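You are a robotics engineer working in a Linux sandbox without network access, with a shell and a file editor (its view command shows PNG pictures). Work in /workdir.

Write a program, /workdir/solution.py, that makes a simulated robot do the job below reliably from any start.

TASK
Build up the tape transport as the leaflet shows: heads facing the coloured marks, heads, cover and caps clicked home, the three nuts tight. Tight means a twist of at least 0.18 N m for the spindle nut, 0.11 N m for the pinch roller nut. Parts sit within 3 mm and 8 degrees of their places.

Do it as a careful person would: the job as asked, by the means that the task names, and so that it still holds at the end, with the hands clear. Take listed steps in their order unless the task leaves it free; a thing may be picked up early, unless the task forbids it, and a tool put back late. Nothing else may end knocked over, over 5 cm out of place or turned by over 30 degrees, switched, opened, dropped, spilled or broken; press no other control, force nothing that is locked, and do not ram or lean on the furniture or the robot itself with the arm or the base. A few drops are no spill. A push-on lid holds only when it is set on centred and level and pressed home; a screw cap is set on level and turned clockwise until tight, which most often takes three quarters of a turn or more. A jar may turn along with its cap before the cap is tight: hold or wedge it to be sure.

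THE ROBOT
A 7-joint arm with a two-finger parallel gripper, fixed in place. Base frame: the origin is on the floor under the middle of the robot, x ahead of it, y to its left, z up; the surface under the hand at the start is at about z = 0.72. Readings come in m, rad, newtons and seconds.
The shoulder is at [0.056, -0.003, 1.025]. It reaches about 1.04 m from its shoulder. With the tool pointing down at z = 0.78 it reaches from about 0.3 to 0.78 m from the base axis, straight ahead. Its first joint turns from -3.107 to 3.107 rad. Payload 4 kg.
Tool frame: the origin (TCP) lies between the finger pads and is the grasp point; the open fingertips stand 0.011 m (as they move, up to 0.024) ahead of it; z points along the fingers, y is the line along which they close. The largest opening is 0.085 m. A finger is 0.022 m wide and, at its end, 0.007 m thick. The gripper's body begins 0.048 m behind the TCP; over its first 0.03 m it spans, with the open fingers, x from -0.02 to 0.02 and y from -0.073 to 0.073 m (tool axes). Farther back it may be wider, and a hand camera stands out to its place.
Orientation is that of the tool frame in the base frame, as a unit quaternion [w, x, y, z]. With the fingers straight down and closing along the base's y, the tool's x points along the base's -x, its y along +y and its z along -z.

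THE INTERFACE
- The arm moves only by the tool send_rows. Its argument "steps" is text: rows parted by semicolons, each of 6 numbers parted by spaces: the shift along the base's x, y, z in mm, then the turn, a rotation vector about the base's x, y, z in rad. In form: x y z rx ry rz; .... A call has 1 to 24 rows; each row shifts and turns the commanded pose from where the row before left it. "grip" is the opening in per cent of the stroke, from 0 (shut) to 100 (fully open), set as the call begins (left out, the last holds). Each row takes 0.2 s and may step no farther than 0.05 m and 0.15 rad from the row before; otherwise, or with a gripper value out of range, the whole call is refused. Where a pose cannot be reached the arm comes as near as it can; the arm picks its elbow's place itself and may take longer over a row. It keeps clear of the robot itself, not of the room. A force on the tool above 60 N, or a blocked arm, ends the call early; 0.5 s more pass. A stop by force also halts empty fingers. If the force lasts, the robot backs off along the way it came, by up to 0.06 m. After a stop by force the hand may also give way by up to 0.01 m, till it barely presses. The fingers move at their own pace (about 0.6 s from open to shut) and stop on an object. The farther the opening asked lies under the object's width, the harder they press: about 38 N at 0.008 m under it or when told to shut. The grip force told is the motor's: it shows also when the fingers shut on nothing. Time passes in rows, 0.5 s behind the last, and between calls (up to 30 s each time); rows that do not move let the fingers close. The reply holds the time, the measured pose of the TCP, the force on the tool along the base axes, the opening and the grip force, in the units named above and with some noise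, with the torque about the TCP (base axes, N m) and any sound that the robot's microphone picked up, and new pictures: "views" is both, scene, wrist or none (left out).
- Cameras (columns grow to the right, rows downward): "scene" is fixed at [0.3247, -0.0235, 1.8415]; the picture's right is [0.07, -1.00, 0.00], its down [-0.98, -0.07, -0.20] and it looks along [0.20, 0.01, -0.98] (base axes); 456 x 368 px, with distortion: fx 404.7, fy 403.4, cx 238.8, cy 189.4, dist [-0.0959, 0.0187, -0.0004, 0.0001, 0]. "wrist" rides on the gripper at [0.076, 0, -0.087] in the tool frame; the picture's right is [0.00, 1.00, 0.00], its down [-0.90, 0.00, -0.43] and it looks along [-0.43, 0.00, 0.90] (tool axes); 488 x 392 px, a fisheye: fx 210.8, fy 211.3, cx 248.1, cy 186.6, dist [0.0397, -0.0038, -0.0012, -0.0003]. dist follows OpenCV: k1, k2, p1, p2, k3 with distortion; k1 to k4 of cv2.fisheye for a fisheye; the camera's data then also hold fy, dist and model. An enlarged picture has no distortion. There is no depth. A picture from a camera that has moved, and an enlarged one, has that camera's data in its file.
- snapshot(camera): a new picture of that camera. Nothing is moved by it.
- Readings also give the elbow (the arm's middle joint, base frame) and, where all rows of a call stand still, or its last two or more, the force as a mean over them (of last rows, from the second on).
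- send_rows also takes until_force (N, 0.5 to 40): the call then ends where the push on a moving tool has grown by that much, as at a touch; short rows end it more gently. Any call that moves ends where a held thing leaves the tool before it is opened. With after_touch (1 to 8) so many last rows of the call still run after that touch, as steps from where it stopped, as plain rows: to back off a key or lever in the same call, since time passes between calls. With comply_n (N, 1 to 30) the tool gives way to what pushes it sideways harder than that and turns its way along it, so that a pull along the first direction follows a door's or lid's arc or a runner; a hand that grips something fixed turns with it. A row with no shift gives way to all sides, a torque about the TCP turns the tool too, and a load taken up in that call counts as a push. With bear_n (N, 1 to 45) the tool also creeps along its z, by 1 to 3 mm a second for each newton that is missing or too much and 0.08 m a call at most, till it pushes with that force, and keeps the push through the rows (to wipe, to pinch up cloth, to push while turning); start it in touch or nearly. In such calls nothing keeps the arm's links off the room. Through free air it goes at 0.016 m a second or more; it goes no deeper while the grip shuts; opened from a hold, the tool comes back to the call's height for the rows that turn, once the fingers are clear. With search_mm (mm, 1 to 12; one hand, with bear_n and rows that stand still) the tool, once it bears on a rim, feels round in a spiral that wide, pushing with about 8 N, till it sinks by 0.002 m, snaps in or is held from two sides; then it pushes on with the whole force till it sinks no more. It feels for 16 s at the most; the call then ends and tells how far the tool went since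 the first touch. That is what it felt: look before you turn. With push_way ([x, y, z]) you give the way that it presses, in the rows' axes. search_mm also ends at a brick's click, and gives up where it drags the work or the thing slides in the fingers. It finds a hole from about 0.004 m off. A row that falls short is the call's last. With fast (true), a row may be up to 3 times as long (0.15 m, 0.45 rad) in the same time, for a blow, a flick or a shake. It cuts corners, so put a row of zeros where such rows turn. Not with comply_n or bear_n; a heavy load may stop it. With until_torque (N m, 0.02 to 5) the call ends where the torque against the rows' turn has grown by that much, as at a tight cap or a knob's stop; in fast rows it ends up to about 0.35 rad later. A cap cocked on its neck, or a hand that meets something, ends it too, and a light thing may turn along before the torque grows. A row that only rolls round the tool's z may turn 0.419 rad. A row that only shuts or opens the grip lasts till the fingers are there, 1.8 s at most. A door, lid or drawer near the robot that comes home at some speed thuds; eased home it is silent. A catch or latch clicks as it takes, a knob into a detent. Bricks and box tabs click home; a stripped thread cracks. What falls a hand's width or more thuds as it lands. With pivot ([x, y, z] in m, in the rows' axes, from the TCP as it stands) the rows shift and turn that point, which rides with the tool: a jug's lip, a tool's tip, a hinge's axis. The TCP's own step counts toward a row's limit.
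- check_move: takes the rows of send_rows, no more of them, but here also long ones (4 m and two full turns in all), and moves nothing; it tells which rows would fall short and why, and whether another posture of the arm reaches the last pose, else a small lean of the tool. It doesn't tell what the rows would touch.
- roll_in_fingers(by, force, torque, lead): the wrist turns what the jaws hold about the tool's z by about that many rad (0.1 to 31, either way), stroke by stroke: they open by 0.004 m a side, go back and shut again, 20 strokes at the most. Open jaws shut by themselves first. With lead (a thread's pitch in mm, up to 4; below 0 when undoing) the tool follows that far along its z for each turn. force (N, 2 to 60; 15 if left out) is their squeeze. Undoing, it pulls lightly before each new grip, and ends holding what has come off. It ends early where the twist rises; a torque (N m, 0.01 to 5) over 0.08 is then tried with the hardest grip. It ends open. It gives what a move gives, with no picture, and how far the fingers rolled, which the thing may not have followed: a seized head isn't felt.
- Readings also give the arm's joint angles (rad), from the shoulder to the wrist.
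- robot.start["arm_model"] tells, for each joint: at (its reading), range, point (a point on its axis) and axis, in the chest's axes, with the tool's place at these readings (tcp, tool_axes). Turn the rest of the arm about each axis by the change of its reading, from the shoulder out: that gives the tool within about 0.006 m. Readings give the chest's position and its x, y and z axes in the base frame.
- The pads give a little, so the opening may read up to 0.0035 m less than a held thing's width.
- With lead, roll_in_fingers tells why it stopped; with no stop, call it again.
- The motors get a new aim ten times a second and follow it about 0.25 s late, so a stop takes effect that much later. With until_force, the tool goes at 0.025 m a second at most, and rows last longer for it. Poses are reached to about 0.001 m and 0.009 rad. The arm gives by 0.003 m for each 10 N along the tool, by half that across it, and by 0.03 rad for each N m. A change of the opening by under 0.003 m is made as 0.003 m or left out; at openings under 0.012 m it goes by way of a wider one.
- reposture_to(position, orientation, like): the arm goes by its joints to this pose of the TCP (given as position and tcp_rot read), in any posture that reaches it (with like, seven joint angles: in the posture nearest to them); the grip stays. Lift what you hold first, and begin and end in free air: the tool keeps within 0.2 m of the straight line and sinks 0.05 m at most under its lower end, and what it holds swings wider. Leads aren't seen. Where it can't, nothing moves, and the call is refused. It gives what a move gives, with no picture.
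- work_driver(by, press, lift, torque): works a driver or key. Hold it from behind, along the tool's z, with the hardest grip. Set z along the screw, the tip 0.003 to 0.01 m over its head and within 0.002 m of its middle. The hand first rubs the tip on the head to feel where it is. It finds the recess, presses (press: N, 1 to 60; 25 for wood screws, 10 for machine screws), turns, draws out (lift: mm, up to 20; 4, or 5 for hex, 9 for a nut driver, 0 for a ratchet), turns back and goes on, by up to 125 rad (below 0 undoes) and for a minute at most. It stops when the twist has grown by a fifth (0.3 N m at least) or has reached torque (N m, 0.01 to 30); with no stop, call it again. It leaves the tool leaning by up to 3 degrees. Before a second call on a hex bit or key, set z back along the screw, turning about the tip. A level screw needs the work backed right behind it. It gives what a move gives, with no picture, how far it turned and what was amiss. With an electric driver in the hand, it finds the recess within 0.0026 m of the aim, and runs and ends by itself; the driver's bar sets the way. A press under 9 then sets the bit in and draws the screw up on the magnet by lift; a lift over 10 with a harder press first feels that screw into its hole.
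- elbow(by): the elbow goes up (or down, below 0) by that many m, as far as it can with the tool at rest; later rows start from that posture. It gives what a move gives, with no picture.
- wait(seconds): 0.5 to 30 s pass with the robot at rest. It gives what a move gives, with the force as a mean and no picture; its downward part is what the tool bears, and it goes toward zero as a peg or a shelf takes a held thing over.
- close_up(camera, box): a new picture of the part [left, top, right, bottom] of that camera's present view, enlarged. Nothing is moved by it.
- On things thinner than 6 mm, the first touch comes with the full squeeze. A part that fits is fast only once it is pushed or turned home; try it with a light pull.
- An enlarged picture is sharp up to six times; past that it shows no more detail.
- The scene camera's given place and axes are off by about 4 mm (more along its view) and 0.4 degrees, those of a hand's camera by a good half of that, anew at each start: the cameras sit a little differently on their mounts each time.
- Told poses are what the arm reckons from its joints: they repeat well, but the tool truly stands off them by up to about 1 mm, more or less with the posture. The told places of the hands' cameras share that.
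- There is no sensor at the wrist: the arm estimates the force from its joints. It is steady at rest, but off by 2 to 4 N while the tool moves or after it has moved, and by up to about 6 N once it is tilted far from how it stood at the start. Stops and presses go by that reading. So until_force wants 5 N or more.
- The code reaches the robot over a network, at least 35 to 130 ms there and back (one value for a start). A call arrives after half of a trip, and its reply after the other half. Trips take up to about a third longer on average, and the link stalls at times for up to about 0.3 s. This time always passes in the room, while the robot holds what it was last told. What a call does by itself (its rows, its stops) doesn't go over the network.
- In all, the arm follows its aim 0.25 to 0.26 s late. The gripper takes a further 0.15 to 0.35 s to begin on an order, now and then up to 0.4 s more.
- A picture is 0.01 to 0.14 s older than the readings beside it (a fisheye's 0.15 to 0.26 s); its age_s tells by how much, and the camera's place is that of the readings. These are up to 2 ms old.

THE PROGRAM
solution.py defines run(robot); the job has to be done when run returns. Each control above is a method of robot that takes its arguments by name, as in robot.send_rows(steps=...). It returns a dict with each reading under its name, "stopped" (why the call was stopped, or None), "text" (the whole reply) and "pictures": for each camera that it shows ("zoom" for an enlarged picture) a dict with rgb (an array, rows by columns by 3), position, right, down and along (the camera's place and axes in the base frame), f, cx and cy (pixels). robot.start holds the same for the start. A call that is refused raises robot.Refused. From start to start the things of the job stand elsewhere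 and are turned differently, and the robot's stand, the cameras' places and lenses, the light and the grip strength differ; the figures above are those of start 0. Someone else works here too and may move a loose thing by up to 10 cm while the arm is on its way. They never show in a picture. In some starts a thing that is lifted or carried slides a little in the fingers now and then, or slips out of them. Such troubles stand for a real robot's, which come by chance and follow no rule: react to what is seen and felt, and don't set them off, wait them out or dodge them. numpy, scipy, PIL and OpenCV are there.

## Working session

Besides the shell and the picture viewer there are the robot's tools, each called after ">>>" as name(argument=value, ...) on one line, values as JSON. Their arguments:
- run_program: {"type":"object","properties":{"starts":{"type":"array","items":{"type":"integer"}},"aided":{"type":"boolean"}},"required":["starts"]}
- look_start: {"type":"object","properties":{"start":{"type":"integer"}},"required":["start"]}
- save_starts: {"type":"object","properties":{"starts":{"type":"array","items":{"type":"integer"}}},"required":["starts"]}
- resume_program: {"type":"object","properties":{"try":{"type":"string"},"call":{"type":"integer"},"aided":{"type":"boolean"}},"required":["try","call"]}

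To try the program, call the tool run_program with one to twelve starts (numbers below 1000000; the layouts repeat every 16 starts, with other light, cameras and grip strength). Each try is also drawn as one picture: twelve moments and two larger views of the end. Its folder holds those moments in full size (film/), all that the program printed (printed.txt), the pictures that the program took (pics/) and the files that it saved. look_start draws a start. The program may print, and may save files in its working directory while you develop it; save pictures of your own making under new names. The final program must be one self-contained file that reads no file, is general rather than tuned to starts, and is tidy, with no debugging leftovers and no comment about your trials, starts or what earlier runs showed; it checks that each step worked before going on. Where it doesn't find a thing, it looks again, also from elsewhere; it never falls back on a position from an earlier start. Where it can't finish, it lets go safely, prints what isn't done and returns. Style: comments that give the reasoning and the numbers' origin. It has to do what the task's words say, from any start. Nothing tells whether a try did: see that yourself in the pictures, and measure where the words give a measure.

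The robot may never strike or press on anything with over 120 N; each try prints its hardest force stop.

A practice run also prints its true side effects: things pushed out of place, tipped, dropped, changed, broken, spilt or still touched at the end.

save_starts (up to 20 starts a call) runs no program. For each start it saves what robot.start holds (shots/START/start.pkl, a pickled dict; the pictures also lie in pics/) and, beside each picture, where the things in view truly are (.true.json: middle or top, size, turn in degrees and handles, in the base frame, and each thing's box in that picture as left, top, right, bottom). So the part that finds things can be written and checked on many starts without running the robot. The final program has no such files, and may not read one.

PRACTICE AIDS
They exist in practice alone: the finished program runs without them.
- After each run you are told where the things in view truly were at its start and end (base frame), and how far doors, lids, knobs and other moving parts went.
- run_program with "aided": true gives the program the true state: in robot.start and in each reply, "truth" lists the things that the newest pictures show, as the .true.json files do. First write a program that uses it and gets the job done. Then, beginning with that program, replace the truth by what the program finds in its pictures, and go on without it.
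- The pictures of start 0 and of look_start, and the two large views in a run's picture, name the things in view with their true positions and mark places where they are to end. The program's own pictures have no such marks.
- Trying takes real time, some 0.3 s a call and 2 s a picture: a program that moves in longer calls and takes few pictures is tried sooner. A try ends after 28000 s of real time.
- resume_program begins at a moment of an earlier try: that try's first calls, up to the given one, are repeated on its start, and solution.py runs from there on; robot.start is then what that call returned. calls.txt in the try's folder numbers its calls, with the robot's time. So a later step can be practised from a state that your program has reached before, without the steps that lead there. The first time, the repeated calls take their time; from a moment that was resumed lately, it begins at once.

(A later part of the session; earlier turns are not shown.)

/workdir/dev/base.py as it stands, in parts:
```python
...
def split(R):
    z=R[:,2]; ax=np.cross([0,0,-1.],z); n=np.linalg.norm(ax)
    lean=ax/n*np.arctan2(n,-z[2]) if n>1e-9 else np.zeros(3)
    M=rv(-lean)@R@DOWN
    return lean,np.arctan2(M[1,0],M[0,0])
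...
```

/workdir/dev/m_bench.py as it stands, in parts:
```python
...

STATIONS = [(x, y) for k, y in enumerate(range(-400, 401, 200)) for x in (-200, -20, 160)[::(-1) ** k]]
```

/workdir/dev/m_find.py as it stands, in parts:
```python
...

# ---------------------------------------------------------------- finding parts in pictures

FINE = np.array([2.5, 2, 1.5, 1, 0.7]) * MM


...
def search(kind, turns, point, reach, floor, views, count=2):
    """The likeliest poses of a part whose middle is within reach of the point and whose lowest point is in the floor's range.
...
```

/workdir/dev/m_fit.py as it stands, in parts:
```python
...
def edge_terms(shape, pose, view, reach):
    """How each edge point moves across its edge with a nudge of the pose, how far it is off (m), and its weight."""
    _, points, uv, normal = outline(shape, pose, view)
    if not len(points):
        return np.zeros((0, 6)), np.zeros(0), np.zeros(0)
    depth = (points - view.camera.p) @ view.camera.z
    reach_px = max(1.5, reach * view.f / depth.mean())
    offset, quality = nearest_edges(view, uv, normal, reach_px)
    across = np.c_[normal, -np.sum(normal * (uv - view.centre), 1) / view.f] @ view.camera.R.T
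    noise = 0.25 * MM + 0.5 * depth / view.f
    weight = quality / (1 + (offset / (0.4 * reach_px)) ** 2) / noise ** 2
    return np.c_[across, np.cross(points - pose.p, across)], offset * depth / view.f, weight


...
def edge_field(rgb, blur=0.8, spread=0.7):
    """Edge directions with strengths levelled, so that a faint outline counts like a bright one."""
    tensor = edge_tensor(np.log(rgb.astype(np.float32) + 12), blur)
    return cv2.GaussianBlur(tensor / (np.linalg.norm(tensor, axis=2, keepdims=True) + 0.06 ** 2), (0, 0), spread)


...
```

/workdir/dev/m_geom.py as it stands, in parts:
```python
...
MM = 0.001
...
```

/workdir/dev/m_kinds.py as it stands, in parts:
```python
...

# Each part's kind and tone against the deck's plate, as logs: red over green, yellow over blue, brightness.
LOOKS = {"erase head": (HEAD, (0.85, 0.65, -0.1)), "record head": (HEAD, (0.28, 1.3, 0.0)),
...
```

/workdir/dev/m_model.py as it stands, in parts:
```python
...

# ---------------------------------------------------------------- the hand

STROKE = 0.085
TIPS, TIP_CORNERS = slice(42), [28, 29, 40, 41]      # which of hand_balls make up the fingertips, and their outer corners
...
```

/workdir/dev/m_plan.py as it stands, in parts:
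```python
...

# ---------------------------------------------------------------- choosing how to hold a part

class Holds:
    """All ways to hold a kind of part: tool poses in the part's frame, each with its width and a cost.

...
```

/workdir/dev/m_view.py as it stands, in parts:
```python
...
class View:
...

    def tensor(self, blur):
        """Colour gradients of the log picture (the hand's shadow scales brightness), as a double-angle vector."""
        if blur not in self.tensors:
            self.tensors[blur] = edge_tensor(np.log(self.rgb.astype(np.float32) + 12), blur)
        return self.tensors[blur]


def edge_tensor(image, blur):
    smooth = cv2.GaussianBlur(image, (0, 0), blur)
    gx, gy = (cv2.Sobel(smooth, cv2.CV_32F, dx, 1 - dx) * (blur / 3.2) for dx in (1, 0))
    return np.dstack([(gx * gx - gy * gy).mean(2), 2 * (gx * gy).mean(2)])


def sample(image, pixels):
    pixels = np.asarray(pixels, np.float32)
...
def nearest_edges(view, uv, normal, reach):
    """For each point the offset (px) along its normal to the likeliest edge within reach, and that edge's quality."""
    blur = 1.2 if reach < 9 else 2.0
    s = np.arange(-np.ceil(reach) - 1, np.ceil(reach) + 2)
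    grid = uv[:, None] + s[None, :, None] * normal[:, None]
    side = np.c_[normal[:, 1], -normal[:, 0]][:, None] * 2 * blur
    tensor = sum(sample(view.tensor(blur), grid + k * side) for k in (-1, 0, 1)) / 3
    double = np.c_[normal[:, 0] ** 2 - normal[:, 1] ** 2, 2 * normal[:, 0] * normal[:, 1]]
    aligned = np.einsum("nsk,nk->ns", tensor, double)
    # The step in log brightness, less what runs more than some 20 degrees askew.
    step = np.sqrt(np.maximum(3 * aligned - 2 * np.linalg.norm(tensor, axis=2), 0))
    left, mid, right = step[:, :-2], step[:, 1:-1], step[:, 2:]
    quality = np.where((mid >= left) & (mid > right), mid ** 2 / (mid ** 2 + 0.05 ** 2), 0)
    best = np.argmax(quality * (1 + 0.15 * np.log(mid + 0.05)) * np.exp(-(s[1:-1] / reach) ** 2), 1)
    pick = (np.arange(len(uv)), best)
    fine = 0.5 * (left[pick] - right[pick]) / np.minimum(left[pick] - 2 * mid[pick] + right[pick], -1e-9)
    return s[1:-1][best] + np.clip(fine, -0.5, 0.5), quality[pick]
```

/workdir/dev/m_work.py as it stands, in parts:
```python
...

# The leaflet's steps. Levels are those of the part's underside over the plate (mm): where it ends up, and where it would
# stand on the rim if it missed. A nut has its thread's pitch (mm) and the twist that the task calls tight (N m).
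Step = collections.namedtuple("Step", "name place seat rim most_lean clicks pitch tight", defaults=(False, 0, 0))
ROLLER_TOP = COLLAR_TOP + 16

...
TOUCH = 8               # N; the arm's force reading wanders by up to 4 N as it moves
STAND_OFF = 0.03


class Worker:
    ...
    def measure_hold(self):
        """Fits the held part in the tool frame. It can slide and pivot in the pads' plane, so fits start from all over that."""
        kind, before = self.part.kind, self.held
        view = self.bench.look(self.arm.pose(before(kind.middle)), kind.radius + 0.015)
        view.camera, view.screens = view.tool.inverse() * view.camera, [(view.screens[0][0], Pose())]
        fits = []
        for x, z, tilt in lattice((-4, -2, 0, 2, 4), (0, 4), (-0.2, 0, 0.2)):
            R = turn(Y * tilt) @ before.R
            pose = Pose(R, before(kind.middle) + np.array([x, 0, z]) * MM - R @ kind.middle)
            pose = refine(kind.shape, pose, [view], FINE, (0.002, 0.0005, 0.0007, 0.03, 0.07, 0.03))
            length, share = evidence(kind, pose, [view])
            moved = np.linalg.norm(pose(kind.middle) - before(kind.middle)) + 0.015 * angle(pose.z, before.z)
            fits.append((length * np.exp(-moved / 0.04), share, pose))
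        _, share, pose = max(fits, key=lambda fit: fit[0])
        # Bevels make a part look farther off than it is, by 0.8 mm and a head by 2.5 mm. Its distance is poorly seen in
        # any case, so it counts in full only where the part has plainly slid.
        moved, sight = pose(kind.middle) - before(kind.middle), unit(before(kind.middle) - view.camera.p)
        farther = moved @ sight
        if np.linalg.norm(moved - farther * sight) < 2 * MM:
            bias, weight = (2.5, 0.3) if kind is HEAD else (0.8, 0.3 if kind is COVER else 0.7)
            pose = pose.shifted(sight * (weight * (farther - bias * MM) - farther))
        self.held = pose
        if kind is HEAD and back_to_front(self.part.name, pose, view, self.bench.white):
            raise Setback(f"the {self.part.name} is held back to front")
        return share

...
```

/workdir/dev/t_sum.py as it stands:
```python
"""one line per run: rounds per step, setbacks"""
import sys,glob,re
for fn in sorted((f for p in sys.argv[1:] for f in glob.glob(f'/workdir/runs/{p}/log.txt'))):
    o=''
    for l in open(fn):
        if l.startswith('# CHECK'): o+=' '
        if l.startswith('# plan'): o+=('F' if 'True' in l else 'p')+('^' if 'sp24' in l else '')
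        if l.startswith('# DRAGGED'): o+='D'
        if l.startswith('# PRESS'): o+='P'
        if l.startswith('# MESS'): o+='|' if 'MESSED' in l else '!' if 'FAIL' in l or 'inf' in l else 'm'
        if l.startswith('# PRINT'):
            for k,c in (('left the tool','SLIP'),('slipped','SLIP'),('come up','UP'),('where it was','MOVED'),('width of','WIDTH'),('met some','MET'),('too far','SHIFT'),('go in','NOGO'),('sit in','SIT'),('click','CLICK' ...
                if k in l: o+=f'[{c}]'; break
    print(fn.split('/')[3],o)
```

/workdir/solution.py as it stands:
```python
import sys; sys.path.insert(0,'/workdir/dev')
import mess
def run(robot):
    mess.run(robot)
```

```bash
cd /workdir; python dev/t_sum.py '028_*'
```

```text
028_start11  pF mp!F F mpmp|ppF F F F F !F F mpmp|ppF F F F[OK]
028_start2  pF !pF F !F F F F F !F F[MOVED]F mpmp|ppF F F F[OK]
028_start7  p[MOVED]pF !pF pF !pF F F F F[UP]F !F F mpmp|ppF F[SLIP]F F F[OK]
```

```bash
cd /workdir; grep -h "===== reel\|===== head cover" runs/028_start11/log.txt runs/028_start2/log.txt | cut -c1-170; grep -h "sighted reel" runs/028_start*/log.txt | awk '{print $(NF-5),$(NF-4),$(NF-3)}' | tr '\n' ';' | cut -c1-700
```

```text
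# ===== head cover [144.3, 287.3, -25.0] up [0. 0. 1.] 0.73 true-est [-1.0, 1.0, -0.9] yaw 106.0 tilt 0 z [0.732, 0.761]
# ===== head cover [15.2, 0.3, 58.3] up [0. 1. 0.] 0.55 true-est [-0.5, 0.9, -0.2] yaw 57.0 tilt 90 z [0.772, 0.888]
# ===== head cover [16.1, -0.7, 14.8] up [-0.  0. -1.] 0.61 true-est [-0.4, 0.8, -0.7] yaw 109.0 tilt 180 z [0.772, 0.801]
# ===== head cover [19.0, -0.0, 57.4] up [0. 1. 0.] 0.61 true-est [-0.3, 1.2, 0.7] yaw 49.0 tilt 90 z [0.772, 0.888]
# ===== head cover [18.3, 1.0, 14.3] up [-0. -0.  1.] 0.72 true-est [-0.7, 1.2, -0.2] yaw -119.0 tilt 0 z [0.772, 0.801]
# ===== reel table [40.1, 227.9, -31.7] up [-0. -0.  1.] 0.56 true-est [-0.8, 1.2, -0.2] yaw -90.0 tilt 0 z [0.732, 0.748]
# ===== reel table [11.0, -0.5, 7.1] up [-0.  0.  1.] 0.61 true-est [-0.4, 0.6, 1.0] yaw -113.0 tilt 0 z [0.772, 0.788]
# ===== reel table [13.1, -22.9, 6.5] up [-0.  0. -1.] 0.49 true-est [-0.4, 1.0, 1.5] yaw -32.0 tilt 180 z [0.772, 0.788]
# ===== reel table [14.9, -1.3, 26.8] up [1.   0.09 0.  ] 0.52 true-est [-0.2, 0.4, 0.2] yaw 30.0 tilt 90 z [0.767, 0.831]
# ===== reel table [18.0, 0.8, 7.6] up [ 0. -0.  1.] 0.58 true-est [-0.3, 0.3, 0.4] yaw 7.0 tilt 0 z [0.772, 0.788]
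# ===== reel table [21.4, 396.7, -36.7] up [-0.05 -0.29  0.95] 0.59 true-est [-1.4, 0.4, -0.2] yaw 175.0 tilt 17 z [0.719, 0.752]
# ===== head cover [124.1, 274.9, -24.4] up [0. 0. 1.] 0.69 true-est [0.1, 0.5, -2.1] yaw -90.0 tilt 0 z [0.732, 0.761]
# ===== head cover [124.8, 275.0, -26.3] up [ 0. -0.  1.] 0.67 true-est [-0.6, 0.4, -0.2] yaw -90.0 tilt 0 z [0.732, 0.761]
# ===== reel table [186.7, 337.1, -33.1] up [-0.   -0.06  1.  ] 0.57 true-est [-0.7, 0.4, 0.6] yaw 88.0 tilt 0 z [0.732, 0.748]
# ===== reel table [11.5, 0.2, 7.1] up [-0.  0.  1.] 0.59 true-est [-0.9, 0.0, 0.4] yaw -145.0 tilt 0 z [0.772, 0.788]
# ===== reel table [22.8, -21.8, 6.0] up [-0.01 -0.02 -1.  ] 0.46 true-est [-1.2, 0.0, 1.5] yaw 14.0 tilt 180 z [0.772, 0.788]
# ===== reel table [22.3, 3.6, 26.3] up [ 0.32 -0.95  0.  ] 0.55 true-est [0.3, -0.4, -0.9] yaw -150.0 tilt 90 z [0.76, 0.836]
# ===== reel table [18.0, 0.2, 7.9] up [-0.  0.  1.] 0.56 true-est [-0.4, 0.0, -0.4] yaw -116.0 tilt 0 z [0.772, 0.788]
# ===== reel table [-23.1, 391.6, -36.2] up [-0.01 -0.34  0.94] 0.58 true-est [-0.9, -0.4, -0.4] yaw -52.0 tilt 19 z [0.716, 0.756]
-90.0 tilt 0;-113.0 tilt 0;-32.0 tilt 180;30.0 tilt 90;7.0 tilt 0;14.0 tilt 0;175.0 tilt 17;85.0 tilt 0;14.0 tilt 0;85.0 tilt 0;88.0 tilt 0;-145.0 tilt 0;14.0 tilt 180;-150.0 tilt 90;-116.0 tilt 0;-109.0 tilt 0;-52.0 tilt 19;-112.0 tilt 0;-109.0 tilt 0;-112.0 tilt 0;-122.0 tilt 0;-155.0 tilt 0;14.0 tilt 180;30.0 tilt 90;-24.0 tilt 0;-17.0 tilt 0;-90.0 tilt 0;-85.0 tilt 0;-112.0 tilt 0;-17.0 tilt 0;-112.0 tilt 0;
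```

```bash
cd /workdir/dev; python - <<'E'
def sub(p,a,b):
    s=open(p).read(); assert s.count(a)==1,(p,a); open(p,'w').write(s.replace(a,b))
sub('m_view.py','''        if blur not in self.tensors:
            self.tensors[blur] = edge_tensor(np.log(self.rgb.astype(np.float32) + 12), blur)
        return self.tensors[blur]


def edge_tensor(image, blur):
    smooth = cv2.GaussianBlur(image, (0, 0), blur)
''','''        if blur not in self.tensors:
            self.tensors[blur] = edge_tensor(self.rgb, blur)
        return self.tensors[blur]


def edge_tensor(rgb, blur):
    """Colour gradients of the log picture (the hand's shadow scales brightness), as a double-angle vector.

    The 12 grey levels added keep the grain in dark places down; blur / 3.2 makes a gradient as long as its step is high.
    """
    smooth = cv2.GaussianBlur(np.log(rgb.astype(np.float32) + 12), (0, 0), blur)
''')
sub('m_view.py','''    def tensor(self, blur):
        """Colour gradients of the log picture (the hand's shadow scales brightness), as a double-angle vector."""
''','''    def tensor(self, blur):
''')
sub('m_view.py','''    quality = np.where((mid >= left)''','''    # A step of 5 per cent stands just clear of the grain and counts half.
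    quality = np.where((mid >= left)''')
sub('m_fit.py',"edge_tensor(np.log(rgb.astype(np.float32) + 12), blur)","edge_tensor(rgb, blur)")
sub('m_fit.py','''    noise = 0.25 * MM + 0.5 * depth / view.f
''','''    noise = 0.25 * MM + 0.5 * depth / view.f      # the outlines' own error, and half a pixel
''')
sub('m_model.py','''# ---------------------------------------------------------------- the hand
''','''# ---------------------------------------------------------------- the hand
# Its sizes are the told ones; the finger links and the housings behind them are read off pictures, rounded outward.
''')
sub('m_bench.py','''STATIONS = [''','''# Places (deck frame, mm) to look down on, in a winding order; views 380 mm wide from there overlap by half.
STATIONS = [''')
sub('m_kinds.py',"# Each part's kind and tone against the deck's plate, as logs: red over green, yellow over blue, brightness.",
 "# Each part's kind, and its tone as close pictures show it against the deck's plate, which takes out the light's colour.\n# A tone is three logs: red over green, yellow over blue, brightness.")
sub('m_find.py','''FINE = np.array([2.5, 2, 1.5, 1, 0.7]) * MM
''','''# A fit is scored by the share of its outline that the pictures bear out. Chance gives up to 0.25; a true fit gives
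# 0.45 to 0.8, as faint edges are missed. The limits below lie between the two, lower where a second look follows.

FINE = np.array([2.5, 2, 1.5, 1, 0.7]) * MM      # shrinking reaches for a fit that is nearly right
''')
sub('m_find.py','''# ---------------------------------------------------------------- finding parts in pictures

''','''# ---------------------------------------------------------------- finding parts in pictures
''')
sub('m_plan.py','''# ---------------------------------------------------------------- choosing how to hold a part
''','''# ---------------------------------------------------------------- choosing how to hold a part
# Costs only rank the choices. A full, upright grip with room all round comes to 1 or 2, a leaning or cramped one to
# 6 or more, which is where putting the part down for a second grip begins to pay; each further grip is reckoned at 30.
''')
sub('m_work.py','''STAND_OFF = 0.03
''','''STAND_OFF = 0.03        # m; keeps the fingertips over the highest part
''')
sub('m_work.py','''# The leaflet's steps. Levels are those of the part's underside over the plate (mm): where it ends up, and where it would
# stand on the rim if it missed. A nut has its thread's pitch (mm) and the twist that the task calls tight (N m).
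''','''# The leaflet's steps. Levels are those of the part's underside over the plate (mm): where it ends up, and where it would
# stand on the rim if it missed. The hand may lean by so many degrees, so long as the push doesn't turn the part in the
# fingers. A nut has its thread's pitch (mm) and the twist that the task calls tight (N m).
''')
sub('m_work.py','''        # Bevels make a part look''','''        # Bevels make a part look''')
E
cat head.txt | head -8; grep -n "edge_tensor" *.py; python build.py; cd ..; python - <<'E'
import solution,re
s=open('solution.py').read().split('\n'); print(len(s),max(map(len,s)))
print([l.strip()[:90] for l in s if re.search(r'#.*\b(trial|start|run|runs|try|tried|debug)\b',l)])
E
sed -n '/^def parking/,/^Plan =/p' solution.py; sed -n '/    def do(self/,/^    def missing/p' solution.py
```

```text
"""Builds up the tape transport in the leaflet's order.

Everything is measured with the hand's camera, by fitting known outlines to enlarged pictures: first the deck and the
camera's own mount, then each part just before it is taken, and again in the fingers over its place. A part that can't
be taken as it has to be fitted is put down on the deck's plate and taken anew. Fitting goes by feel and by the clicks.
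"""
import collections
import functools
m_fit.py:53:    tensor = edge_tensor(rgb, blur)
m_view.py:40:            self.tensors[blur] = edge_tensor(self.rgb, blur)
m_view.py:44:def edge_tensor(rgb, blur):
1909 134
['# The step in log brightness, less what runs more than some 20 degrees askew.', "FREE_TURNS = 6          # a nut set on its post rests on the thread's start, this many tur"]
def parking(bench, part):
    """Poses at the first free parking place, lying every way that the part can, and their upward directions."""
    kind, lying = part.kind, part.pose.R[2]
    ways = kind.rests + UNSTEADY.get(kind, SINKING)
    if kind is COVER and lying[2] < -0.7:
        ways = ways + [Y, -Y]      # on its top it is too flat to tip sideways, so it goes over its end
    if kind not in (HEAD, COVER):
        lying = np.array([np.hypot(*lying[:2]), 0, abs(lying[2]) if kind.symmetric else lying[2]])
    # Hemmed in, it may allow only a grip that can't turn it over, so it can also be put down just as it lies.
    ways = ways + [lying] * all(angle(up, lying) > 0.15 for up in ways)
    for x, y in PARKING:
        poses, ups = [], []
        for up in ways:
            for R in spun([up], 24):
                under = -((kind.shape.points - kind.middle) @ R[2]).min()
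                poses.append(bench.deck * Pose(R, np.array([x * MM, y * MM, under]) - R @ kind.middle))
                ups.append(up)
        centres = np.array([pose(kind.shape.points[::3]) for pose in poses]).T
        centres[2] = np.maximum(centres[2], bench.deck.p[2] + 6.5 * MM)
        free = np.flatnonzero(gaps_round(bench, part, centres, np.full(centres.shape[1], 6 * MM)).min(0) > 0)
        if len(free) > 0.2 * len(poses):
            return [poses[i] for i in free], [ups[i] for i in free]
    raise Setback("no free place to put a part down")


Plan = collections.namedtuple("Plan", "hold width spread met target final cost")
    def do(self, step):
        """Carries out one step; each round takes the part one move further, or recovers from what went wrong."""
        self.shunned, self.arm.heard, troubled, second_looks = [], "", False, 0
        for _ in range(14):
            try:
                if troubled:
                    self.recover()
                troubled = True
                part = self.finder.locate(step.name)
                if part is None:
                    raise GivenUp(f"the {step.name} is nowhere in sight")
                if second_looks < 2 and self.in_place(step, part):
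                    second_looks += 1
                    return self.secure(step, part)
                way = plan(self.bench, part, self.goal(step), np.radians(step.most_lean), self.shunned)
                if way is None:
                    self.drag(part)
                else:
                    self.take(part, way)
                    if way.final:
                        self.fit(step, way.target)
                        return self.secure(step, part)
                    self.park(way.target)
                troubled = False
            except Setback as setback:
                print(f"{setback}; trying again")
        raise GivenUp(f"the {step.name} couldn't be fitted")

    def prepare(self):
        for _ in range(3):
            try:
                self.bench.find_deck()
                return self.finder.survey(self.bench.overview(STATIONS))
            except Setback as setback:
                print(f"{setback}; trying again")
        raise GivenUp("the deck couldn't be measured")

    def missing(self):
```

```bash
cd /workdir; cp solution.py cand_029.py
```

```text
(no output)
```

>>> run_program(starts=[117,119,120,121,124,125,126,127,128,129,130,131])

```text
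start 117: the program ran to its end; ended at 1478 s after 585 calls; force stops 0; side effects: none; picture: runs/029_start117/film.png
truly, at the start (base frame, m): reel table middle [0.512, 0.474, 0.739], turned 103.0 degrees; guide roller middle [0.577, -0.281, 0.74], turned -145.0 degrees; reel table middle [0.694, 0.349, 0.74], turned -92.0 degrees; guide roller middle [0.653, -0.183, 0.74], turned -90.0 degrees; pinch roller middle [0.792, -0.281, 0.74], turned -19.0 degrees; erase head middle [0.789, -0.002, 0.741], turned 72.0 degrees; record head middle [0.811, -0.2, 0.741], turned -117.0 degrees; play head middle [0.784, -0.094, 0.741], turned -61.0 degrees; head cover middle [0.786, 0.427, 0.746], turned -79.0 degrees; spindle nut middle [0.469, 0.33, 0.727], turned -67.0 degrees; roller cap middle [0.435, -0.231, 0.726], turned -84.0 degrees; spindle nut middle [0.527, 0.397, 0.738], turned 17.0 degrees; roller cap middle [0.519, -0.103, 0.738], turned 147.0 degrees; pinch roller nut middle [0.49, -0.146, 0.727], turned 77.0 degrees; tape transport middle [0.623, 0.09, 0.767], turned -90.0 degrees; brown work board middle [0.663, 0.09, 0.731], turned -90.0 degrees
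truly, at the end (base frame, m): reel table middle [0.675, 0.008, 0.784], turned 34.0 degrees; guide roller middle [0.573, 0.214, 0.784], turned -56.0 degrees; reel table middle [0.676, 0.172, 0.784], turned -47.0 degrees; guide roller middle [0.587, -0.036, 0.784], turned -78.0 degrees; pinch roller middle [0.549, 0.02, 0.784], turned 24.0 degrees; head cover middle [0.567, 0.112, 0.795], turned -90.0 degrees; spindle nut middle [0.675, 0.008, 0.798], turned -119.0 degrees; roller cap middle [0.573, 0.214, 0.798], turned -25.0 degrees; spindle nut middle [0.675, 0.172, 0.798], turned -27.0 degrees; roller cap middle [0.587, -0.036, 0.798], turned -155.0 degrees; pinch roller nut middle [0.549, 0.02, 0.799], turned 61.0 degrees; tape transport middle [0.623, 0.09, 0.767], turned -90.0 degrees; brown work board middle [0.663, 0.09, 0.731], turned -90.0 degrees; tape transport leaflet middle [0.936, 0.09, 0.853], turned -90.0 degrees
The tape transport is built up.

start 119: the program ran to its end; ended at 1410 s after 514 calls; force stops 0; side effects: none; picture: runs/029_start119/film.png
truly, at the start (base frame, m): reel table middle [0.613, 0.268, 0.74], turned -90.0 degrees; guide roller middle [0.653, -0.256, 0.74], turned -57.0 degrees; reel table middle [0.601, 0.383, 0.74], turned -122.0 degrees; guide roller middle [0.71, -0.336, 0.74], turned 138.0 degrees; pinch roller middle [0.596, -0.206, 0.74], turned -101.0 degrees; erase head middle [0.758, -0.16, 0.741], turned -109.0 degrees; record head middle [0.766, -0.293, 0.741], turned -60.0 degrees; play head middle [0.745, 0.003, 0.741], turned -42.0 degrees; head cover middle [0.753, 0.324, 0.746], turned 95.0 degrees; spindle nut middle [0.455, 0.266, 0.738], turned 149.0 degrees; roller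 cap middle [0.512, -0.258, 0.738], turned 127.0 degrees; spindle nut middle [0.513, 0.396, 0.738], turned 150.0 degrees; roller cap middle [0.463, -0.233, 0.738], turned 47.0 degrees; pinch roller nut middle [0.348, -0.28, 0.727], turned 137.0 degrees; tape transport middle [0.573, 0.04, 0.767], turned -90.0 degrees; brown work board middle [0.613, 0.04, 0.731], turned -90.0 degrees
truly, at the end (base frame, m): reel table middle [0.626, 0.122, 0.784], turned -102.0 degrees; guide roller middle [0.537, -0.087, 0.784], turned -55.0 degrees; reel table middle [0.626, -0.042, 0.784], turned 162.0 degrees; guide roller middle [0.524, 0.164, 0.784], turned -159.0 degrees; pinch roller middle [0.499, -0.03, 0.784], turned -45.0 degrees; head cover middle [0.517, 0.062, 0.795], turned -90.0 degrees; spindle nut middle [0.625, -0.042, 0.798], turned 81.0 degrees; roller cap middle [0.523, 0.164, 0.798], turned 171.0 degrees; spindle nut middle [0.625, 0.122, 0.798], turned 105.0 degrees; roller cap middle [0.537, -0.086, 0.798], turned 64.0 degrees; pinch roller nut middle [0.499, -0.03, 0.799], turned -165.0 degrees; tape transport middle [0.573, 0.04, 0.767], turned -90.0 degrees; brown work board middle [0.613, 0.04, 0.731], turned -90.0 degrees; tape transport leaflet middle [0.886, 0.04, 0.853], turned -90.0 degrees; red synthesiser plug middle [0.491, -0.364, 0.727], turned -90.0 degrees
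The tape transport is built up.

start 120: the program ran to its end; ended at 1436 s after 544 calls; force stops 0; side effects: none; picture: runs/029_start120/film.png
truly, at the start (base frame, m): reel table middle [0.604, 0.425, 0.739], turned 58.0 degrees; guide roller middle [0.603, -0.17, 0.74], turned -90.0 degrees; reel table middle [0.456, 0.436, 0.735], turned -140.0 degrees; guide roller middle [0.596, -0.279, 0.74], turned 10.0 degrees; pinch roller middle [0.693, -0.337, 0.74], turned -127.0 degrees; erase head middle [0.643, -0.162, 0.741], turned -162.0 degrees; record head middle [0.748, -0.293, 0.741], turned -82.0 degrees; play head middle [0.714, -0.025, 0.741], turned -128.0 degrees; head cover middle [0.709, 0.379, 0.746], turned -78.0 degrees; spindle nut middle [0.401, 0.248, 0.727], turned 14.0 degrees; roller cap middle [0.396, -0.168, 0.726], turned -160.0 degrees; spindle nut middle [0.586, 0.25, 0.738], turned 175.0 degrees; roller cap middle [0.528, -0.281, 0.738], turned -34.0 degrees; pinch roller nut middle [0.444, -0.26, 0.732], turned -160.0 degrees; tape transport middle [0.573, 0.04, 0.767], turned -90.0 degrees; brown work board middle [0.613, 0.04, 0.731], turned -90.0 degrees
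truly, at the end (base frame, m): reel table middle [0.625, 0.121, 0.784], turned 13.0 degrees; guide roller middle [0.537, -0.087, 0.784], turned -63.0 degrees; reel table middle [0.625, -0.043, 0.784], turned 120.0 degrees; guide roller middle [0.523, 0.163, 0.784], turned 54.0 degrees; pinch roller middle [0.499, -0.031, 0.784], turned -15.0 degrees; head cover middle [0.517, 0.062, 0.795], turned -90.0 degrees; spindle nut middle [0.625, -0.042, 0.798], turned -38.0 degrees; roller cap middle [0.537, -0.086, 0.798], turned 164.0 degrees; spindle nut middle [0.625, 0.122, 0.798], turned 135.0 degrees; roller cap middle [0.523, 0.164, 0.798], turned 11.0 degrees; pinch roller nut middle [0.499, -0.03, 0.799], turned 101.0 degrees; tape transport middle [0.573, 0.04, 0.767], turned -90.0 degrees; brown work board middle [0.613, 0.04, 0.731], turned -90.0 degrees; tape transport leaflet middle [0.886, 0.04, 0.853], turned -90.0 degrees; red synthesiser plug middle [0.491, -0.364, 0.727], turned -90.0 degrees
the hand didn't arrive (stopped in row 5: the held thing left the tool; the commanded pose is now the measured one); trying again
The tape transport is built up.

start 121: the program ran to its end; ended at 1434 s after 545 calls; force stops 0; side effects: none; picture: runs/029_start121/film.png
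truly, at the start (base frame, m): reel table middle [0.613, 0.368, 0.74], turned -90.0 degrees; guide roller middle [0.599, -0.202, 0.74], turned 15.0 degrees; reel table middle [0.58, 0.515, 0.74], turned 116.0 degrees; guide roller middle [0.733, -0.143, 0.74], turned 164.0 degrees; pinch roller middle [0.759, -0.202, 0.74], turned -14.0 degrees; erase head middle [0.758, -0.054, 0.741], turned -107.0 degrees; record head middle [0.715, -0.227, 0.741], turned -102.0 degrees; play head middle [0.734, -0.003, 0.741], turned -50.0 degrees; head cover middle [0.708, 0.472, 0.746], turned 55.0 degrees; spindle nut middle [0.462, 0.388, 0.738], turned -112.0 degrees; roller cap middle [0.481, -0.063, 0.738], turned 142.0 degrees; spindle nut middle [0.486, 0.46, 0.738], turned 32.0 degrees; roller cap middle [0.491, -0.128, 0.738], turned 22.0 degrees; pinch roller nut middle [0.548, -0.14, 0.738], turned 102.0 degrees; tape transport middle [0.573, 0.14, 0.767], turned -90.0 degrees; red synthesiser plug middle [0.491, -0.264, 0.727], turned -90.0 degrees
truly, at the end (base frame, m): reel table middle [0.625, 0.222, 0.784], turned -95.0 degrees; guide roller middle [0.523, 0.264, 0.784], turned 71.0 degrees; reel table middle [0.625, 0.058, 0.784], turned 110.0 degrees; guide roller middle [0.537, 0.014, 0.784], turned 157.0 degrees; pinch roller middle [0.499, 0.07, 0.784], turned 40.0 degrees; head cover middle [0.517, 0.162, 0.795], turned -90.0 degrees; spindle nut middle [0.625, 0.058, 0.798], turned -166.0 degrees; roller cap middle [0.537, 0.014, 0.798], turned -180.0 degrees; spindle nut middle [0.625, 0.222, 0.798], turned -10.0 degrees; roller cap middle [0.523, 0.264, 0.798], turned 74.0 degrees; pinch roller nut middle [0.499, 0.07, 0.799], turned 125.0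 degrees; tape transport middle [0.573, 0.14, 0.767], turned -90.0 degrees; brown work board middle [0.613, 0.14, 0.731], turned -90.0 degrees; tape transport leaflet middle [0.886, 0.14, 0.853], turned -90.0 degrees; red synthesiser plug middle [0.491, -0.264, 0.727], turned -90.0 degrees
the play head slipped out of the fingers; trying again
the reel table isn't where it was; trying again
The tape transport is built up.

start 124: the program ran to its end; ended at 1595 s after 637 calls; force stops 0; side effects: none; picture: runs/029_start124/film.png
truly, at the start (base frame, m): reel table middle [0.64, 0.358, 0.74], turned 143.0 degrees; guide roller middle [0.603, -0.07, 0.74], turned -90.0 degrees; reel table middle [0.669, 0.527, 0.738], turned -175.0 degrees; guide roller middle [0.73, -0.191, 0.74], turned -39.0 degrees; pinch roller middle [0.629, -0.15, 0.74], turned 111.0 degrees; erase head middle [0.76, -0.018, 0.741], turned 97.0 degrees; record head middle [0.465, -0.236, 0.741], turned -87.0 degrees; play head middle [0.795, -0.131, 0.731], turned -2.0 degrees; head cover middle [0.779, 0.426, 0.744], turned 161.0 degrees; spindle nut middle [0.55, 0.378, 0.738], turned -5.0 degrees; roller cap middle [0.335, -0.135, 0.726], turned 30.0 degrees; spindle nut middle [0.44, 0.491, 0.732], turned 44.0 degrees; roller cap middle [0.44, -0.17, 0.726], turned 110.0 degrees; pinch roller nut middle [0.378, -0.084, 0.727], turned 174.0 degrees; tape transport middle [0.573, 0.14, 0.767], turned -90.0 degrees; brown work board middle [0.613, 0.14, 0.731], turned -90.0 degrees
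truly, at the end (base frame, m): reel table middle [0.625, 0.222, 0.784], turned 124.0 degrees; guide roller middle [0.537, 0.014, 0.784], turned -62.0 degrees; reel table middle [0.625, 0.058, 0.784], turned -119.0 degrees; guide roller middle [0.523, 0.264, 0.784], turned 25.0 degrees; pinch roller middle [0.499, 0.07, 0.784], turned 112.0 degrees; head cover middle [0.517, 0.162, 0.795], turned -90.0 degrees; spindle nut middle [0.625, 0.222, 0.798], turned -39.0 degrees; roller cap middle [0.537, 0.014, 0.798], turned 23.0 degrees; spindle nut middle [0.625, 0.058, 0.798], turned -9.0 degrees; roller cap middle [0.523, 0.264, 0.798], turned 147.0 degrees; pinch roller nut middle [0.499, 0.07, 0.799], turned -174.0 degrees; tape transport middle [0.573, 0.14, 0.767], turned -90.0 degrees; brown work board middle [0.613, 0.14, 0.731], turned -90.0 degrees; tape transport leaflet middle [0.886, 0.14, 0.853], turned -90.0 degrees; red synthesiser plug middle [0.491, -0.264, 0.727], turned -90.0 degrees
the pinch roller isn't where it was; trying again
the hand didn't arrive (stopped in row 14: the held thing left the tool; the commanded pose is now the measured one); trying again
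the hand didn't arrive (stopped in row 8: the held thing left the tool; the commanded pose is now the measured one); trying again
The tape transport is built up.

start 125: the program ran to its end; ended at 1374 s after 523 calls; force stops 0; side effects: none; picture: runs/029_start125/film.png
truly, at the start (base frame, m): reel table middle [0.612, 0.446, 0.74], turned 3.0 degrees; guide roller middle [0.481, -0.183, 0.74], turned 62.0 degrees; reel table middle [0.596, 0.562, 0.74], turned 20.0 degrees; guide roller middle [0.783, -0.118, 0.734], turned 124.0 degrees; pinch roller middle [0.574, -0.178, 0.74], turned 16.0 degrees; erase head middle [0.717, 0.105, 0.741], turned 79.0 degrees; record head middle [0.654, -0.172, 0.741], turned 133.0 degrees; play head middle [0.726, 0.0, 0.741], turned -77.0 degrees; head cover middle [0.731, 0.43, 0.746], turned -111.0 degrees; spindle nut middle [0.551, 0.391, 0.738], turned -151.0 degrees; roller cap middle [0.455, -0.041, 0.738], turned -61.0 degrees; spindle nut middle [0.47, 0.499, 0.738], turned 22.0 degrees; roller cap middle [0.459, -0.119, 0.738], turned -163.0 degrees; pinch roller nut middle [0.499, -0.049, 0.738], turned 144.0 degrees; red synthesiser plug middle [0.491, -0.256, 0.727], turned -90.0 degrees; blue synthesiser plug middle [0.491, -0.298, 0.727], turned -90.0 degrees
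truly, at the end (base frame, m): reel table middle [0.625, 0.108, 0.784], turned -86.0 degrees; guide roller middle [0.523, 0.313, 0.784], turned 135.0 degrees; reel table middle [0.626, 0.272, 0.784], turned 16.0 degrees; guide roller middle [0.537, 0.064, 0.784], turned -143.0 degrees; pinch roller middle [0.499, 0.12, 0.784], turned 86.0 degrees; head cover middle [0.517, 0.212, 0.795], turned -90.0 degrees; spindle nut middle [0.625, 0.272, 0.798], turned 161.0 degrees; roller cap middle [0.523, 0.314, 0.798], turned -24.0 degrees; spindle nut middle [0.625, 0.108, 0.798], turned -33.0 degrees; roller cap middle [0.537, 0.064, 0.798], turned -142.0 degrees; pinch roller nut middle [0.499, 0.12, 0.799], turned 163.0 degrees; tape transport middle [0.573, 0.19, 0.767], turned -90.0 degrees; brown work board middle [0.613, 0.19, 0.731], turned -90.0 degrees; tape transport leaflet middle [0.886, 0.19, 0.853], turned -90.0 degrees
The tape transport is built up.

start 126: the program ran to its end; ended at 1497 s after 567 calls; force stops 0; side effects: none; picture: runs/029_start126/film.png
truly, at the start (base frame, m): reel table middle [0.613, 0.468, 0.74], turned -90.0 degrees; guide roller middle [0.599, -0.15, 0.734], turned -60.0 degrees; reel table middle [0.626, 0.596, 0.74], turned 115.0 degrees; guide roller middle [0.542, -0.15, 0.734], turned -27.0 degrees; pinch roller middle [0.655, -0.153, 0.735], turned -125.0 degrees; erase head middle [0.75, -0.008, 0.741], turned -140.0 degrees; record head middle [0.748, -0.089, 0.741], turned -103.0 degrees; play head middle [0.659, -0.006, 0.741], turned 7.0 degrees; head cover middle [0.714, 0.487, 0.746], turned 136.0 degrees; spindle nut middle [0.547, 0.498, 0.738], turned -39.0 degrees; roller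 cap middle [0.481, -0.114, 0.738], turned -6.0 degrees; spindle nut middle [0.56, 0.559, 0.738], turned -89.0 degrees; roller cap middle [0.462, 0.042, 0.738], turned 87.0 degrees; pinch roller nut middle [0.56, 0.028, 0.738], turned -77.0 degrees; tape transport middle [0.573, 0.24, 0.767], turned -90.0 degrees; brown work board middle [0.613, 0.24, 0.731], turned -90.0 degrees
truly, at the end (base frame, m): reel table middle [0.626, 0.322, 0.784], turned -108.0 degrees; guide roller middle [0.538, 0.114, 0.784], turned 26.0 degrees; reel table middle [0.626, 0.158, 0.784], turned 41.0 degrees; guide roller middle [0.524, 0.364, 0.784], turned 112.0 degrees; pinch roller middle [0.499, 0.17, 0.784], turned -96.0 degrees; head cover middle [0.517, 0.262, 0.795], turned -90.0 degrees; spindle nut middle [0.625, 0.158, 0.798], turned -105.0 degrees; roller cap middle [0.523, 0.364, 0.798], turned 37.0 degrees; spindle nut middle [0.625, 0.322, 0.798], turned -125.0 degrees; roller cap middle [0.537, 0.114, 0.798], turned 74.0 degrees; pinch roller nut middle [0.499, 0.17, 0.799], turned -58.0 degrees; tape transport middle [0.573, 0.24, 0.767], turned -90.0 degrees; brown work board middle [0.613, 0.24, 0.731], turned -90.0 degrees; tape transport leaflet middle [0.886, 0.24, 0.853], turned -90.0 degrees; red synthesiser plug middle [0.491, -0.164, 0.727], turned -90.0 degrees
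the hand didn't arrive (stopped in row 6: the held thing left the tool; the commanded pose is now the measured one); trying again
the roller cap isn't where it was; trying again
The tape transport is built up.

start 127: the program ran to its end; ended at 1496 s after 541 calls; force stops 0; side effects: none; picture: runs/029_start127/film.png
truly, at the start (base frame, m): reel table middle [0.663, 0.368, 0.74], turned -90.0 degrees; guide roller middle [0.646, -0.117, 0.74], turned -93.0 degrees; reel table middle [0.648, 0.471, 0.74], turned 46.0 degrees; guide roller middle [0.668, -0.206, 0.74], turned -135.0 degrees; pinch roller middle [0.786, -0.147, 0.74], turned -59.0 degrees; erase head middle [0.711, -0.051, 0.741], turned -24.0 degrees; record head middle [0.557, -0.249, 0.736], turned -90.0 degrees; play head middle [0.768, -0.044, 0.741], turned 97.0 degrees; head cover middle [0.839, 0.433, 0.743], turned 8.0 degrees; spindle nut middle [0.515, 0.384, 0.738], turned -134.0 degrees; roller cap middle [0.489, -0.18, 0.726], turned 58.0 degrees; spindle nut middle [0.492, 0.493, 0.733], turned -131.0 degrees; roller cap middle [0.507, -0.102, 0.738], turned -58.0 degrees; pinch roller nut middle [0.608, -0.184, 0.738], turned -53.0 degrees; tape transport middle [0.623, 0.14, 0.767], turned -90.0 degrees; brown work board middle [0.663, 0.14, 0.731], turned -90.0 degrees
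truly, at the end (base frame, m): reel table middle [0.675, 0.222, 0.784], turned -169.0 degrees; guide roller middle [0.587, 0.014, 0.784], turned -81.0 degrees; reel table middle [0.675, 0.058, 0.784], turned 15.0 degrees; guide roller middle [0.573, 0.264, 0.784], turned -93.0 degrees; pinch roller middle [0.549, 0.071, 0.784], turned -10.0 degrees; head cover middle [0.567, 0.162, 0.795], turned -90.0 degrees; spindle nut middle [0.675, 0.222, 0.798], turned 168.0 degrees; roller cap middle [0.587, 0.014, 0.798], turned 60.0 degrees; spindle nut middle [0.675, 0.058, 0.798], turned -157.0 degrees; roller cap middle [0.573, 0.264, 0.798], turned -12.0 degrees; pinch roller nut middle [0.549, 0.07, 0.799], turned -32.0 degrees; tape transport middle [0.623, 0.14, 0.767], turned -90.0 degrees; brown work board middle [0.663, 0.14, 0.731], turned -90.0 degrees; tape transport leaflet middle [0.936, 0.14, 0.853], turned -90.0 degrees; red synthesiser plug middle [0.541, -0.266, 0.727], turned -90.0 degrees
The tape transport is built up.

start 128: the program ran to its end; ended at 1360 s after 491 calls; force stops 0; side effects: none; picture: runs/029_start128/film.png
truly, at the start (base frame, m): reel table middle [0.648, 0.327, 0.74], turned 32.0 degrees; guide roller middle [0.678, -0.303, 0.74], turned -179.0 degrees; reel table middle [0.596, 0.435, 0.736], turned -166.0 degrees; guide roller middle [0.816, -0.245, 0.74], turned -68.0 degrees; pinch roller middle [0.646, -0.252, 0.74], turned -8.0 degrees; erase head middle [0.67, -0.162, 0.741], turned -79.0 degrees; record head middle [0.498, -0.351, 0.729], turned -98.0 degrees; play head middle [0.809, -0.046, 0.741], turned -101.0 degrees; head cover middle [0.742, 0.408, 0.745], turned -109.0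 degrees; spindle nut middle [0.543, 0.248, 0.738], turned 127.0 degrees; roller cap middle [0.505, -0.151, 0.738], turned 51.0 degrees; spindle nut middle [0.422, 0.38, 0.727], turned -29.0 degrees; roller cap middle [0.43, -0.213, 0.726], turned 91.0 degrees; pinch roller nut middle [0.53, -0.311, 0.738], turned 88.0 degrees; tape transport middle [0.623, 0.04, 0.767], turned -90.0 degrees; brown work board middle [0.663, 0.04, 0.731], turned -90.0 degrees
truly, at the end (base frame, m): reel table middle [0.676, 0.122, 0.784], turned 15.0 degrees; guide roller middle [0.574, 0.164, 0.784], turned -149.0 degrees; reel table middle [0.675, -0.042, 0.784], turned 102.0 degrees; guide roller middle [0.587, -0.086, 0.784], turned -48.0 degrees; pinch roller middle [0.549, -0.03, 0.784], turned 50.0 degrees; head cover middle [0.567, 0.062, 0.795], turned -90.0 degrees; spindle nut middle [0.675, -0.042, 0.798], turned 71.0 degrees; roller cap middle [0.587, -0.086, 0.798], turned 10.0 degrees; spindle nut middle [0.675, 0.122, 0.798], turned -78.0 degrees; roller cap middle [0.573, 0.164, 0.798], turned 133.0 degrees; pinch roller nut middle [0.549, -0.03, 0.799], turned 114.0 degrees; tape transport middle [0.623, 0.04, 0.767], turned -90.0 degrees; brown work board middle [0.663, 0.04, 0.731], turned -90.0 degrees; tape transport leaflet middle [0.936, 0.04, 0.853], turned -90.0 degrees; red synthesiser plug middle [0.541, -0.364, 0.727], turned -89.0 degrees; red synthesiser lead middle [0.68, -0.384, 0.723]
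The tape transport is built up.

start 129: the program ran to its end; ended at 1484 s after 567 calls; force stops 0; side effects: none; picture: runs/029_start129/film.png
truly, at the start (base frame, m): reel table middle [0.734, 0.038, 0.74], turned 130.0 degrees; guide roller middle [0.603, -0.37, 0.74], turned -90.0 degrees; reel table middle [0.59, 0.108, 0.74], turned -48.0 degrees; guide roller middle [0.491, -0.55, 0.741], turned 60.0 degrees; pinch roller middle [0.765, -0.549, 0.736], turned 13.0 degrees; erase head middle [0.644, -0.359, 0.741], turned -166.0 degrees; record head middle [0.578, -0.549, 0.736], turned -90.0 degrees; play head middle [0.732, -0.364, 0.741], turned -155.0 degrees; head cover middle [0.73, 0.156, 0.746], turned -9.0 degrees; spindle nut middle [0.445, 0.08, 0.734], turned 74.0 degrees; roller cap middle [0.457, -0.367, 0.738], turned 7.0 degrees; spindle nut middle [0.482, 0.175, 0.738], turned -160.0 degrees; roller cap middle [0.529, -0.405, 0.738], turned -110.0 degrees; pinch roller nut middle [0.482, -0.493, 0.738], turned 106.0 degrees; tape transport middle [0.573, -0.16, 0.767], turned -90.0 degrees; red synthesiser plug middle [0.491, -0.564, 0.727], turned -90.0 degrees
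truly, at the end (base frame, m): reel table middle [0.626, -0.078, 0.784], turned 68.0 degrees; guide roller middle [0.524, -0.037, 0.784], turned -62.0 degrees; reel table middle [0.625, -0.243, 0.784], turned -79.0 degrees; guide roller middle [0.538, -0.286, 0.784], turned 98.0 degrees; pinch roller middle [0.499, -0.23, 0.784], turned 11.0 degrees; head cover middle [0.517, -0.138, 0.795], turned -90.0 degrees; spindle nut middle [0.625, -0.242, 0.798], turned -21.0 degrees; roller cap middle [0.537, -0.286, 0.798], turned 18.0 degrees; spindle nut middle [0.625, -0.078, 0.798], turned 98.0 degrees; roller cap middle [0.523, -0.036, 0.798], turned -76.0 degrees; pinch roller nut middle [0.499, -0.23, 0.799], turned 142.0 degrees; tape transport middle [0.573, -0.16, 0.767], turned -90.0 degrees; brown work board middle [0.613, -0.16, 0.731], turned -90.0 degrees; tape transport leaflet middle [0.886, -0.16, 0.853], turned -90.0 degrees
what the fingers shut on hasn't the width of the erase head; trying again
The tape transport is built up.

start 130: the program ran to its end; ended at 1338 s after 492 calls; force stops 0; side effects: none; picture: runs/029_start130/film.png
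truly, at the start (base frame, m): reel table middle [0.76, 0.427, 0.74], turned 88.0 degrees; guide roller middle [0.619, -0.216, 0.74], turned -44.0 degrees; reel table middle [0.55, 0.481, 0.736], turned -52.0 degrees; guide roller middle [0.572, -0.3, 0.734], turned 171.0 degrees; pinch roller middle [0.754, -0.258, 0.74], turned 3.0 degrees; erase head middle [0.732, -0.007, 0.741], turned 101.0 degrees; record head middle [0.756, -0.206, 0.741], turned 172.0 degrees; play head middle [0.642, -0.136, 0.741], turned 2.0 degrees; head cover middle [0.698, 0.365, 0.746], turned -90.0 degrees; spindle nut middle [0.548, 0.363, 0.738], turned -5.0 degrees; roller cap middle [0.513, -0.21, 0.738], turned 62.0 degrees; spindle nut middle [0.491, 0.399, 0.738], turned -171.0 degrees; roller cap middle [0.315, -0.159, 0.726], turned -164.0 degrees; pinch roller nut middle [0.391, -0.112, 0.727], turned 144.0 degrees; red synthesiser plug middle [0.491, -0.314, 0.727], turned -90.0 degrees; red synthesiser plug middle [0.491, -0.356, 0.727], turned -90.0 degrees
truly, at the end (base frame, m): reel table middle [0.626, 0.171, 0.784], turned 6.0 degrees; guide roller middle [0.523, 0.213, 0.784], turned -2.0 degrees; reel table middle [0.625, 0.007, 0.784], turned -124.0 degrees; guide roller middle [0.537, -0.037, 0.784], turned -109.0 degrees; pinch roller middle [0.499, 0.019, 0.784], turned 53.0 degrees; head cover middle [0.517, 0.111, 0.795], turned -90.0 degrees; spindle nut middle [0.625, 0.171, 0.798], turned -57.0 degrees; roller cap middle [0.523, 0.213, 0.798], turned 117.0 degrees; spindle nut middle [0.625, 0.007, 0.798], turned 134.0 degrees; roller cap middle [0.537, -0.037, 0.798], turned -131.0 degrees; pinch roller nut middle [0.499, 0.019, 0.799], turned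 153.0 degrees; tape transport middle [0.573, 0.089, 0.767], turned -90.0 degrees; brown work board middle [0.613, 0.09, 0.731], turned -90.0 degrees; tape transport leaflet middle [0.886, 0.09, 0.853], turned -90.0 degrees; red synthesiser plug middle [0.491, -0.314, 0.727], turned -90.0 degrees
The tape transport is built up.

start 131: the program ran to its end; ended at 2412 s after 806 calls; force stops 0; side effects: none; picture: runs/029_start131/film.png
truly, at the start (base frame, m): reel table middle [0.779, 0.307, 0.738], turned 118.0 degrees; guide roller middle [0.743, -0.331, 0.74], turned 38.0 degrees; reel table middle [0.594, 0.332, 0.74], turned -31.0 degrees; guide roller middle [0.685, -0.332, 0.74], turned -114.0 degrees; pinch roller middle [0.591, -0.231, 0.74], turned 88.0 degrees; erase head middle [0.752, 0.085, 0.741], turned -46.0 degrees; record head middle [0.687, -0.286, 0.749], turned -90.0 degrees; play head middle [0.609, -0.163, 0.741], turned 104.0 degrees; head cover middle [0.68, 0.417, 0.744], turned -88.0 degrees; spindle nut middle [0.345, 0.179, 0.727], turned 142.0 degrees; roller cap middle [0.495, -0.209, 0.738], turned 155.0 degrees; spindle nut middle [0.48, 0.373, 0.738], turned 127.0 degrees; roller cap middle [0.472, -0.292, 0.738], turned -50.0 degrees; pinch roller nut middle [0.438, -0.226, 0.727], turned -177.0 degrees; red synthesiser plug middle [0.491, -0.364, 0.727], turned -90.0 degrees; red synthesiser plug middle [0.491, -0.406, 0.727], turned -90.0 degrees
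truly, at the end (base frame, m): reel table middle [0.781, 0.307, 0.737], turned 119.0 degrees; guide roller middle [0.523, 0.164, 0.784], turned 90.0 degrees; reel table middle [0.594, 0.332, 0.74], turned -30.0 degrees; guide roller middle [0.537, -0.086, 0.784], turned -37.0 degrees; pinch roller middle [0.499, -0.03, 0.784], turned 125.0 degrees; erase head middle [0.517, 0.092, 0.788], turned -92.0 degrees; record head middle [0.517, 0.062, 0.787], turned -90.0 degrees; head cover middle [0.517, 0.062, 0.795], turned -90.0 degrees; spindle nut middle [0.345, 0.179, 0.727], turned 142.0 degrees; roller cap middle [0.495, -0.209, 0.738], turned 155.0 degrees; spindle nut middle [0.48, 0.373, 0.738], turned 127.0 degrees; roller cap middle [0.472, -0.292, 0.738], turned -50.0 degrees; pinch roller nut middle [0.5, -0.03, 0.798], turned -146.0 degrees; tape transport middle [0.573, 0.04, 0.767], turned -90.0 degrees; brown work board middle [0.613, 0.04, 0.731], turned -90.0 degrees; red synthesiser plug middle [0.491, -0.364, 0.727], turned -90.0 degrees
the hand didn't arrive (stopped in row 10: the held thing left the tool; the commanded pose is now the measured one); trying again
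the play head isn't where it was; trying again
the play head didn't come up; trying again
the hand didn't arrive (stopped in row 5: the held thing left the tool; the commanded pose is now the measured one); trying again
the pinch roller nut doesn't sit in its place; trying again
the pinch roller nut doesn't come tight on its seat; trying again
the pinch roller nut doesn't come tight on its seat; trying again
the pinch roller nut doesn't sit in its place; trying again
the pinch roller nut doesn't come tight on its seat; trying again
the pinch roller nut doesn't sit in its place; trying again
the pinch roller nut doesn't come tight on its seat; trying again
the pinch roller nut doesn't sit in its place; trying again
the pinch roller nut doesn't sit in its place; trying again
the pinch roller nut didn't come up; trying again
the pinch roller nut doesn't sit in its place; trying again
the pinch roller nut doesn't sit in its place; trying again
Stopped, as the pinch roller nut couldn't be fitted. Not done: pinch roller nut, roller cap, roller cap, reel table, reel table, spindle nut, spindle nut.
```

```bash
cd /workdir; grep -n "roll_in" runs/029_start131/calls.txt | cut -d: -f2 | awk '{printf "%s %s; ",$1,$2}'; echo; ls runs/029_start131; ls runs/029_start131/pics | wc -l; ls runs/029_start131/pics | sed -n '400,404p'; cat runs/029_start131/pics/$(ls runs/029_start131/pics | sed -n '401p') | head -c 700
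```

```text
433 842.4; 435 903.1; 437 974.4; 439 1045.7; 440 1116.4; 443 1189.8; 445 1261.2; 447 1333.2; 462 1420.4; 463 1480.3; 466 1552.8; 468 1624.7; 471 1697.6; 474 1771.3; 476 1843.3; 478 1915.5; 528 1986.7; 531 1991.2; 534 1995.7; 537 2000.2; 540 2004.7; 543 2009.2; 546 2013.6; 549 2018.1; 595 2081.6; 598 2086.1; 601 2090.5; 604 2095.0; 607 2099.5; 610 2103.9; 613 2108.4; 616 2112.9; 
calls.txt
film
film.png
pics
printed.txt
solution.py
510
742_zoom.png
744_zoom.json
744_zoom.png
746_zoom.json
746_zoom.png
{"position": [0.5304, -0.0289, 1.0629], "right": [-0.2587, -0.9659, -0.0003], "down": [-0.8707, 0.233, 0.4332], "along": [-0.4184, 0.1123, -0.9013], "f": 274.4, "cx": 249.5, "cy": 407.3, "age_s": 0.19}
```

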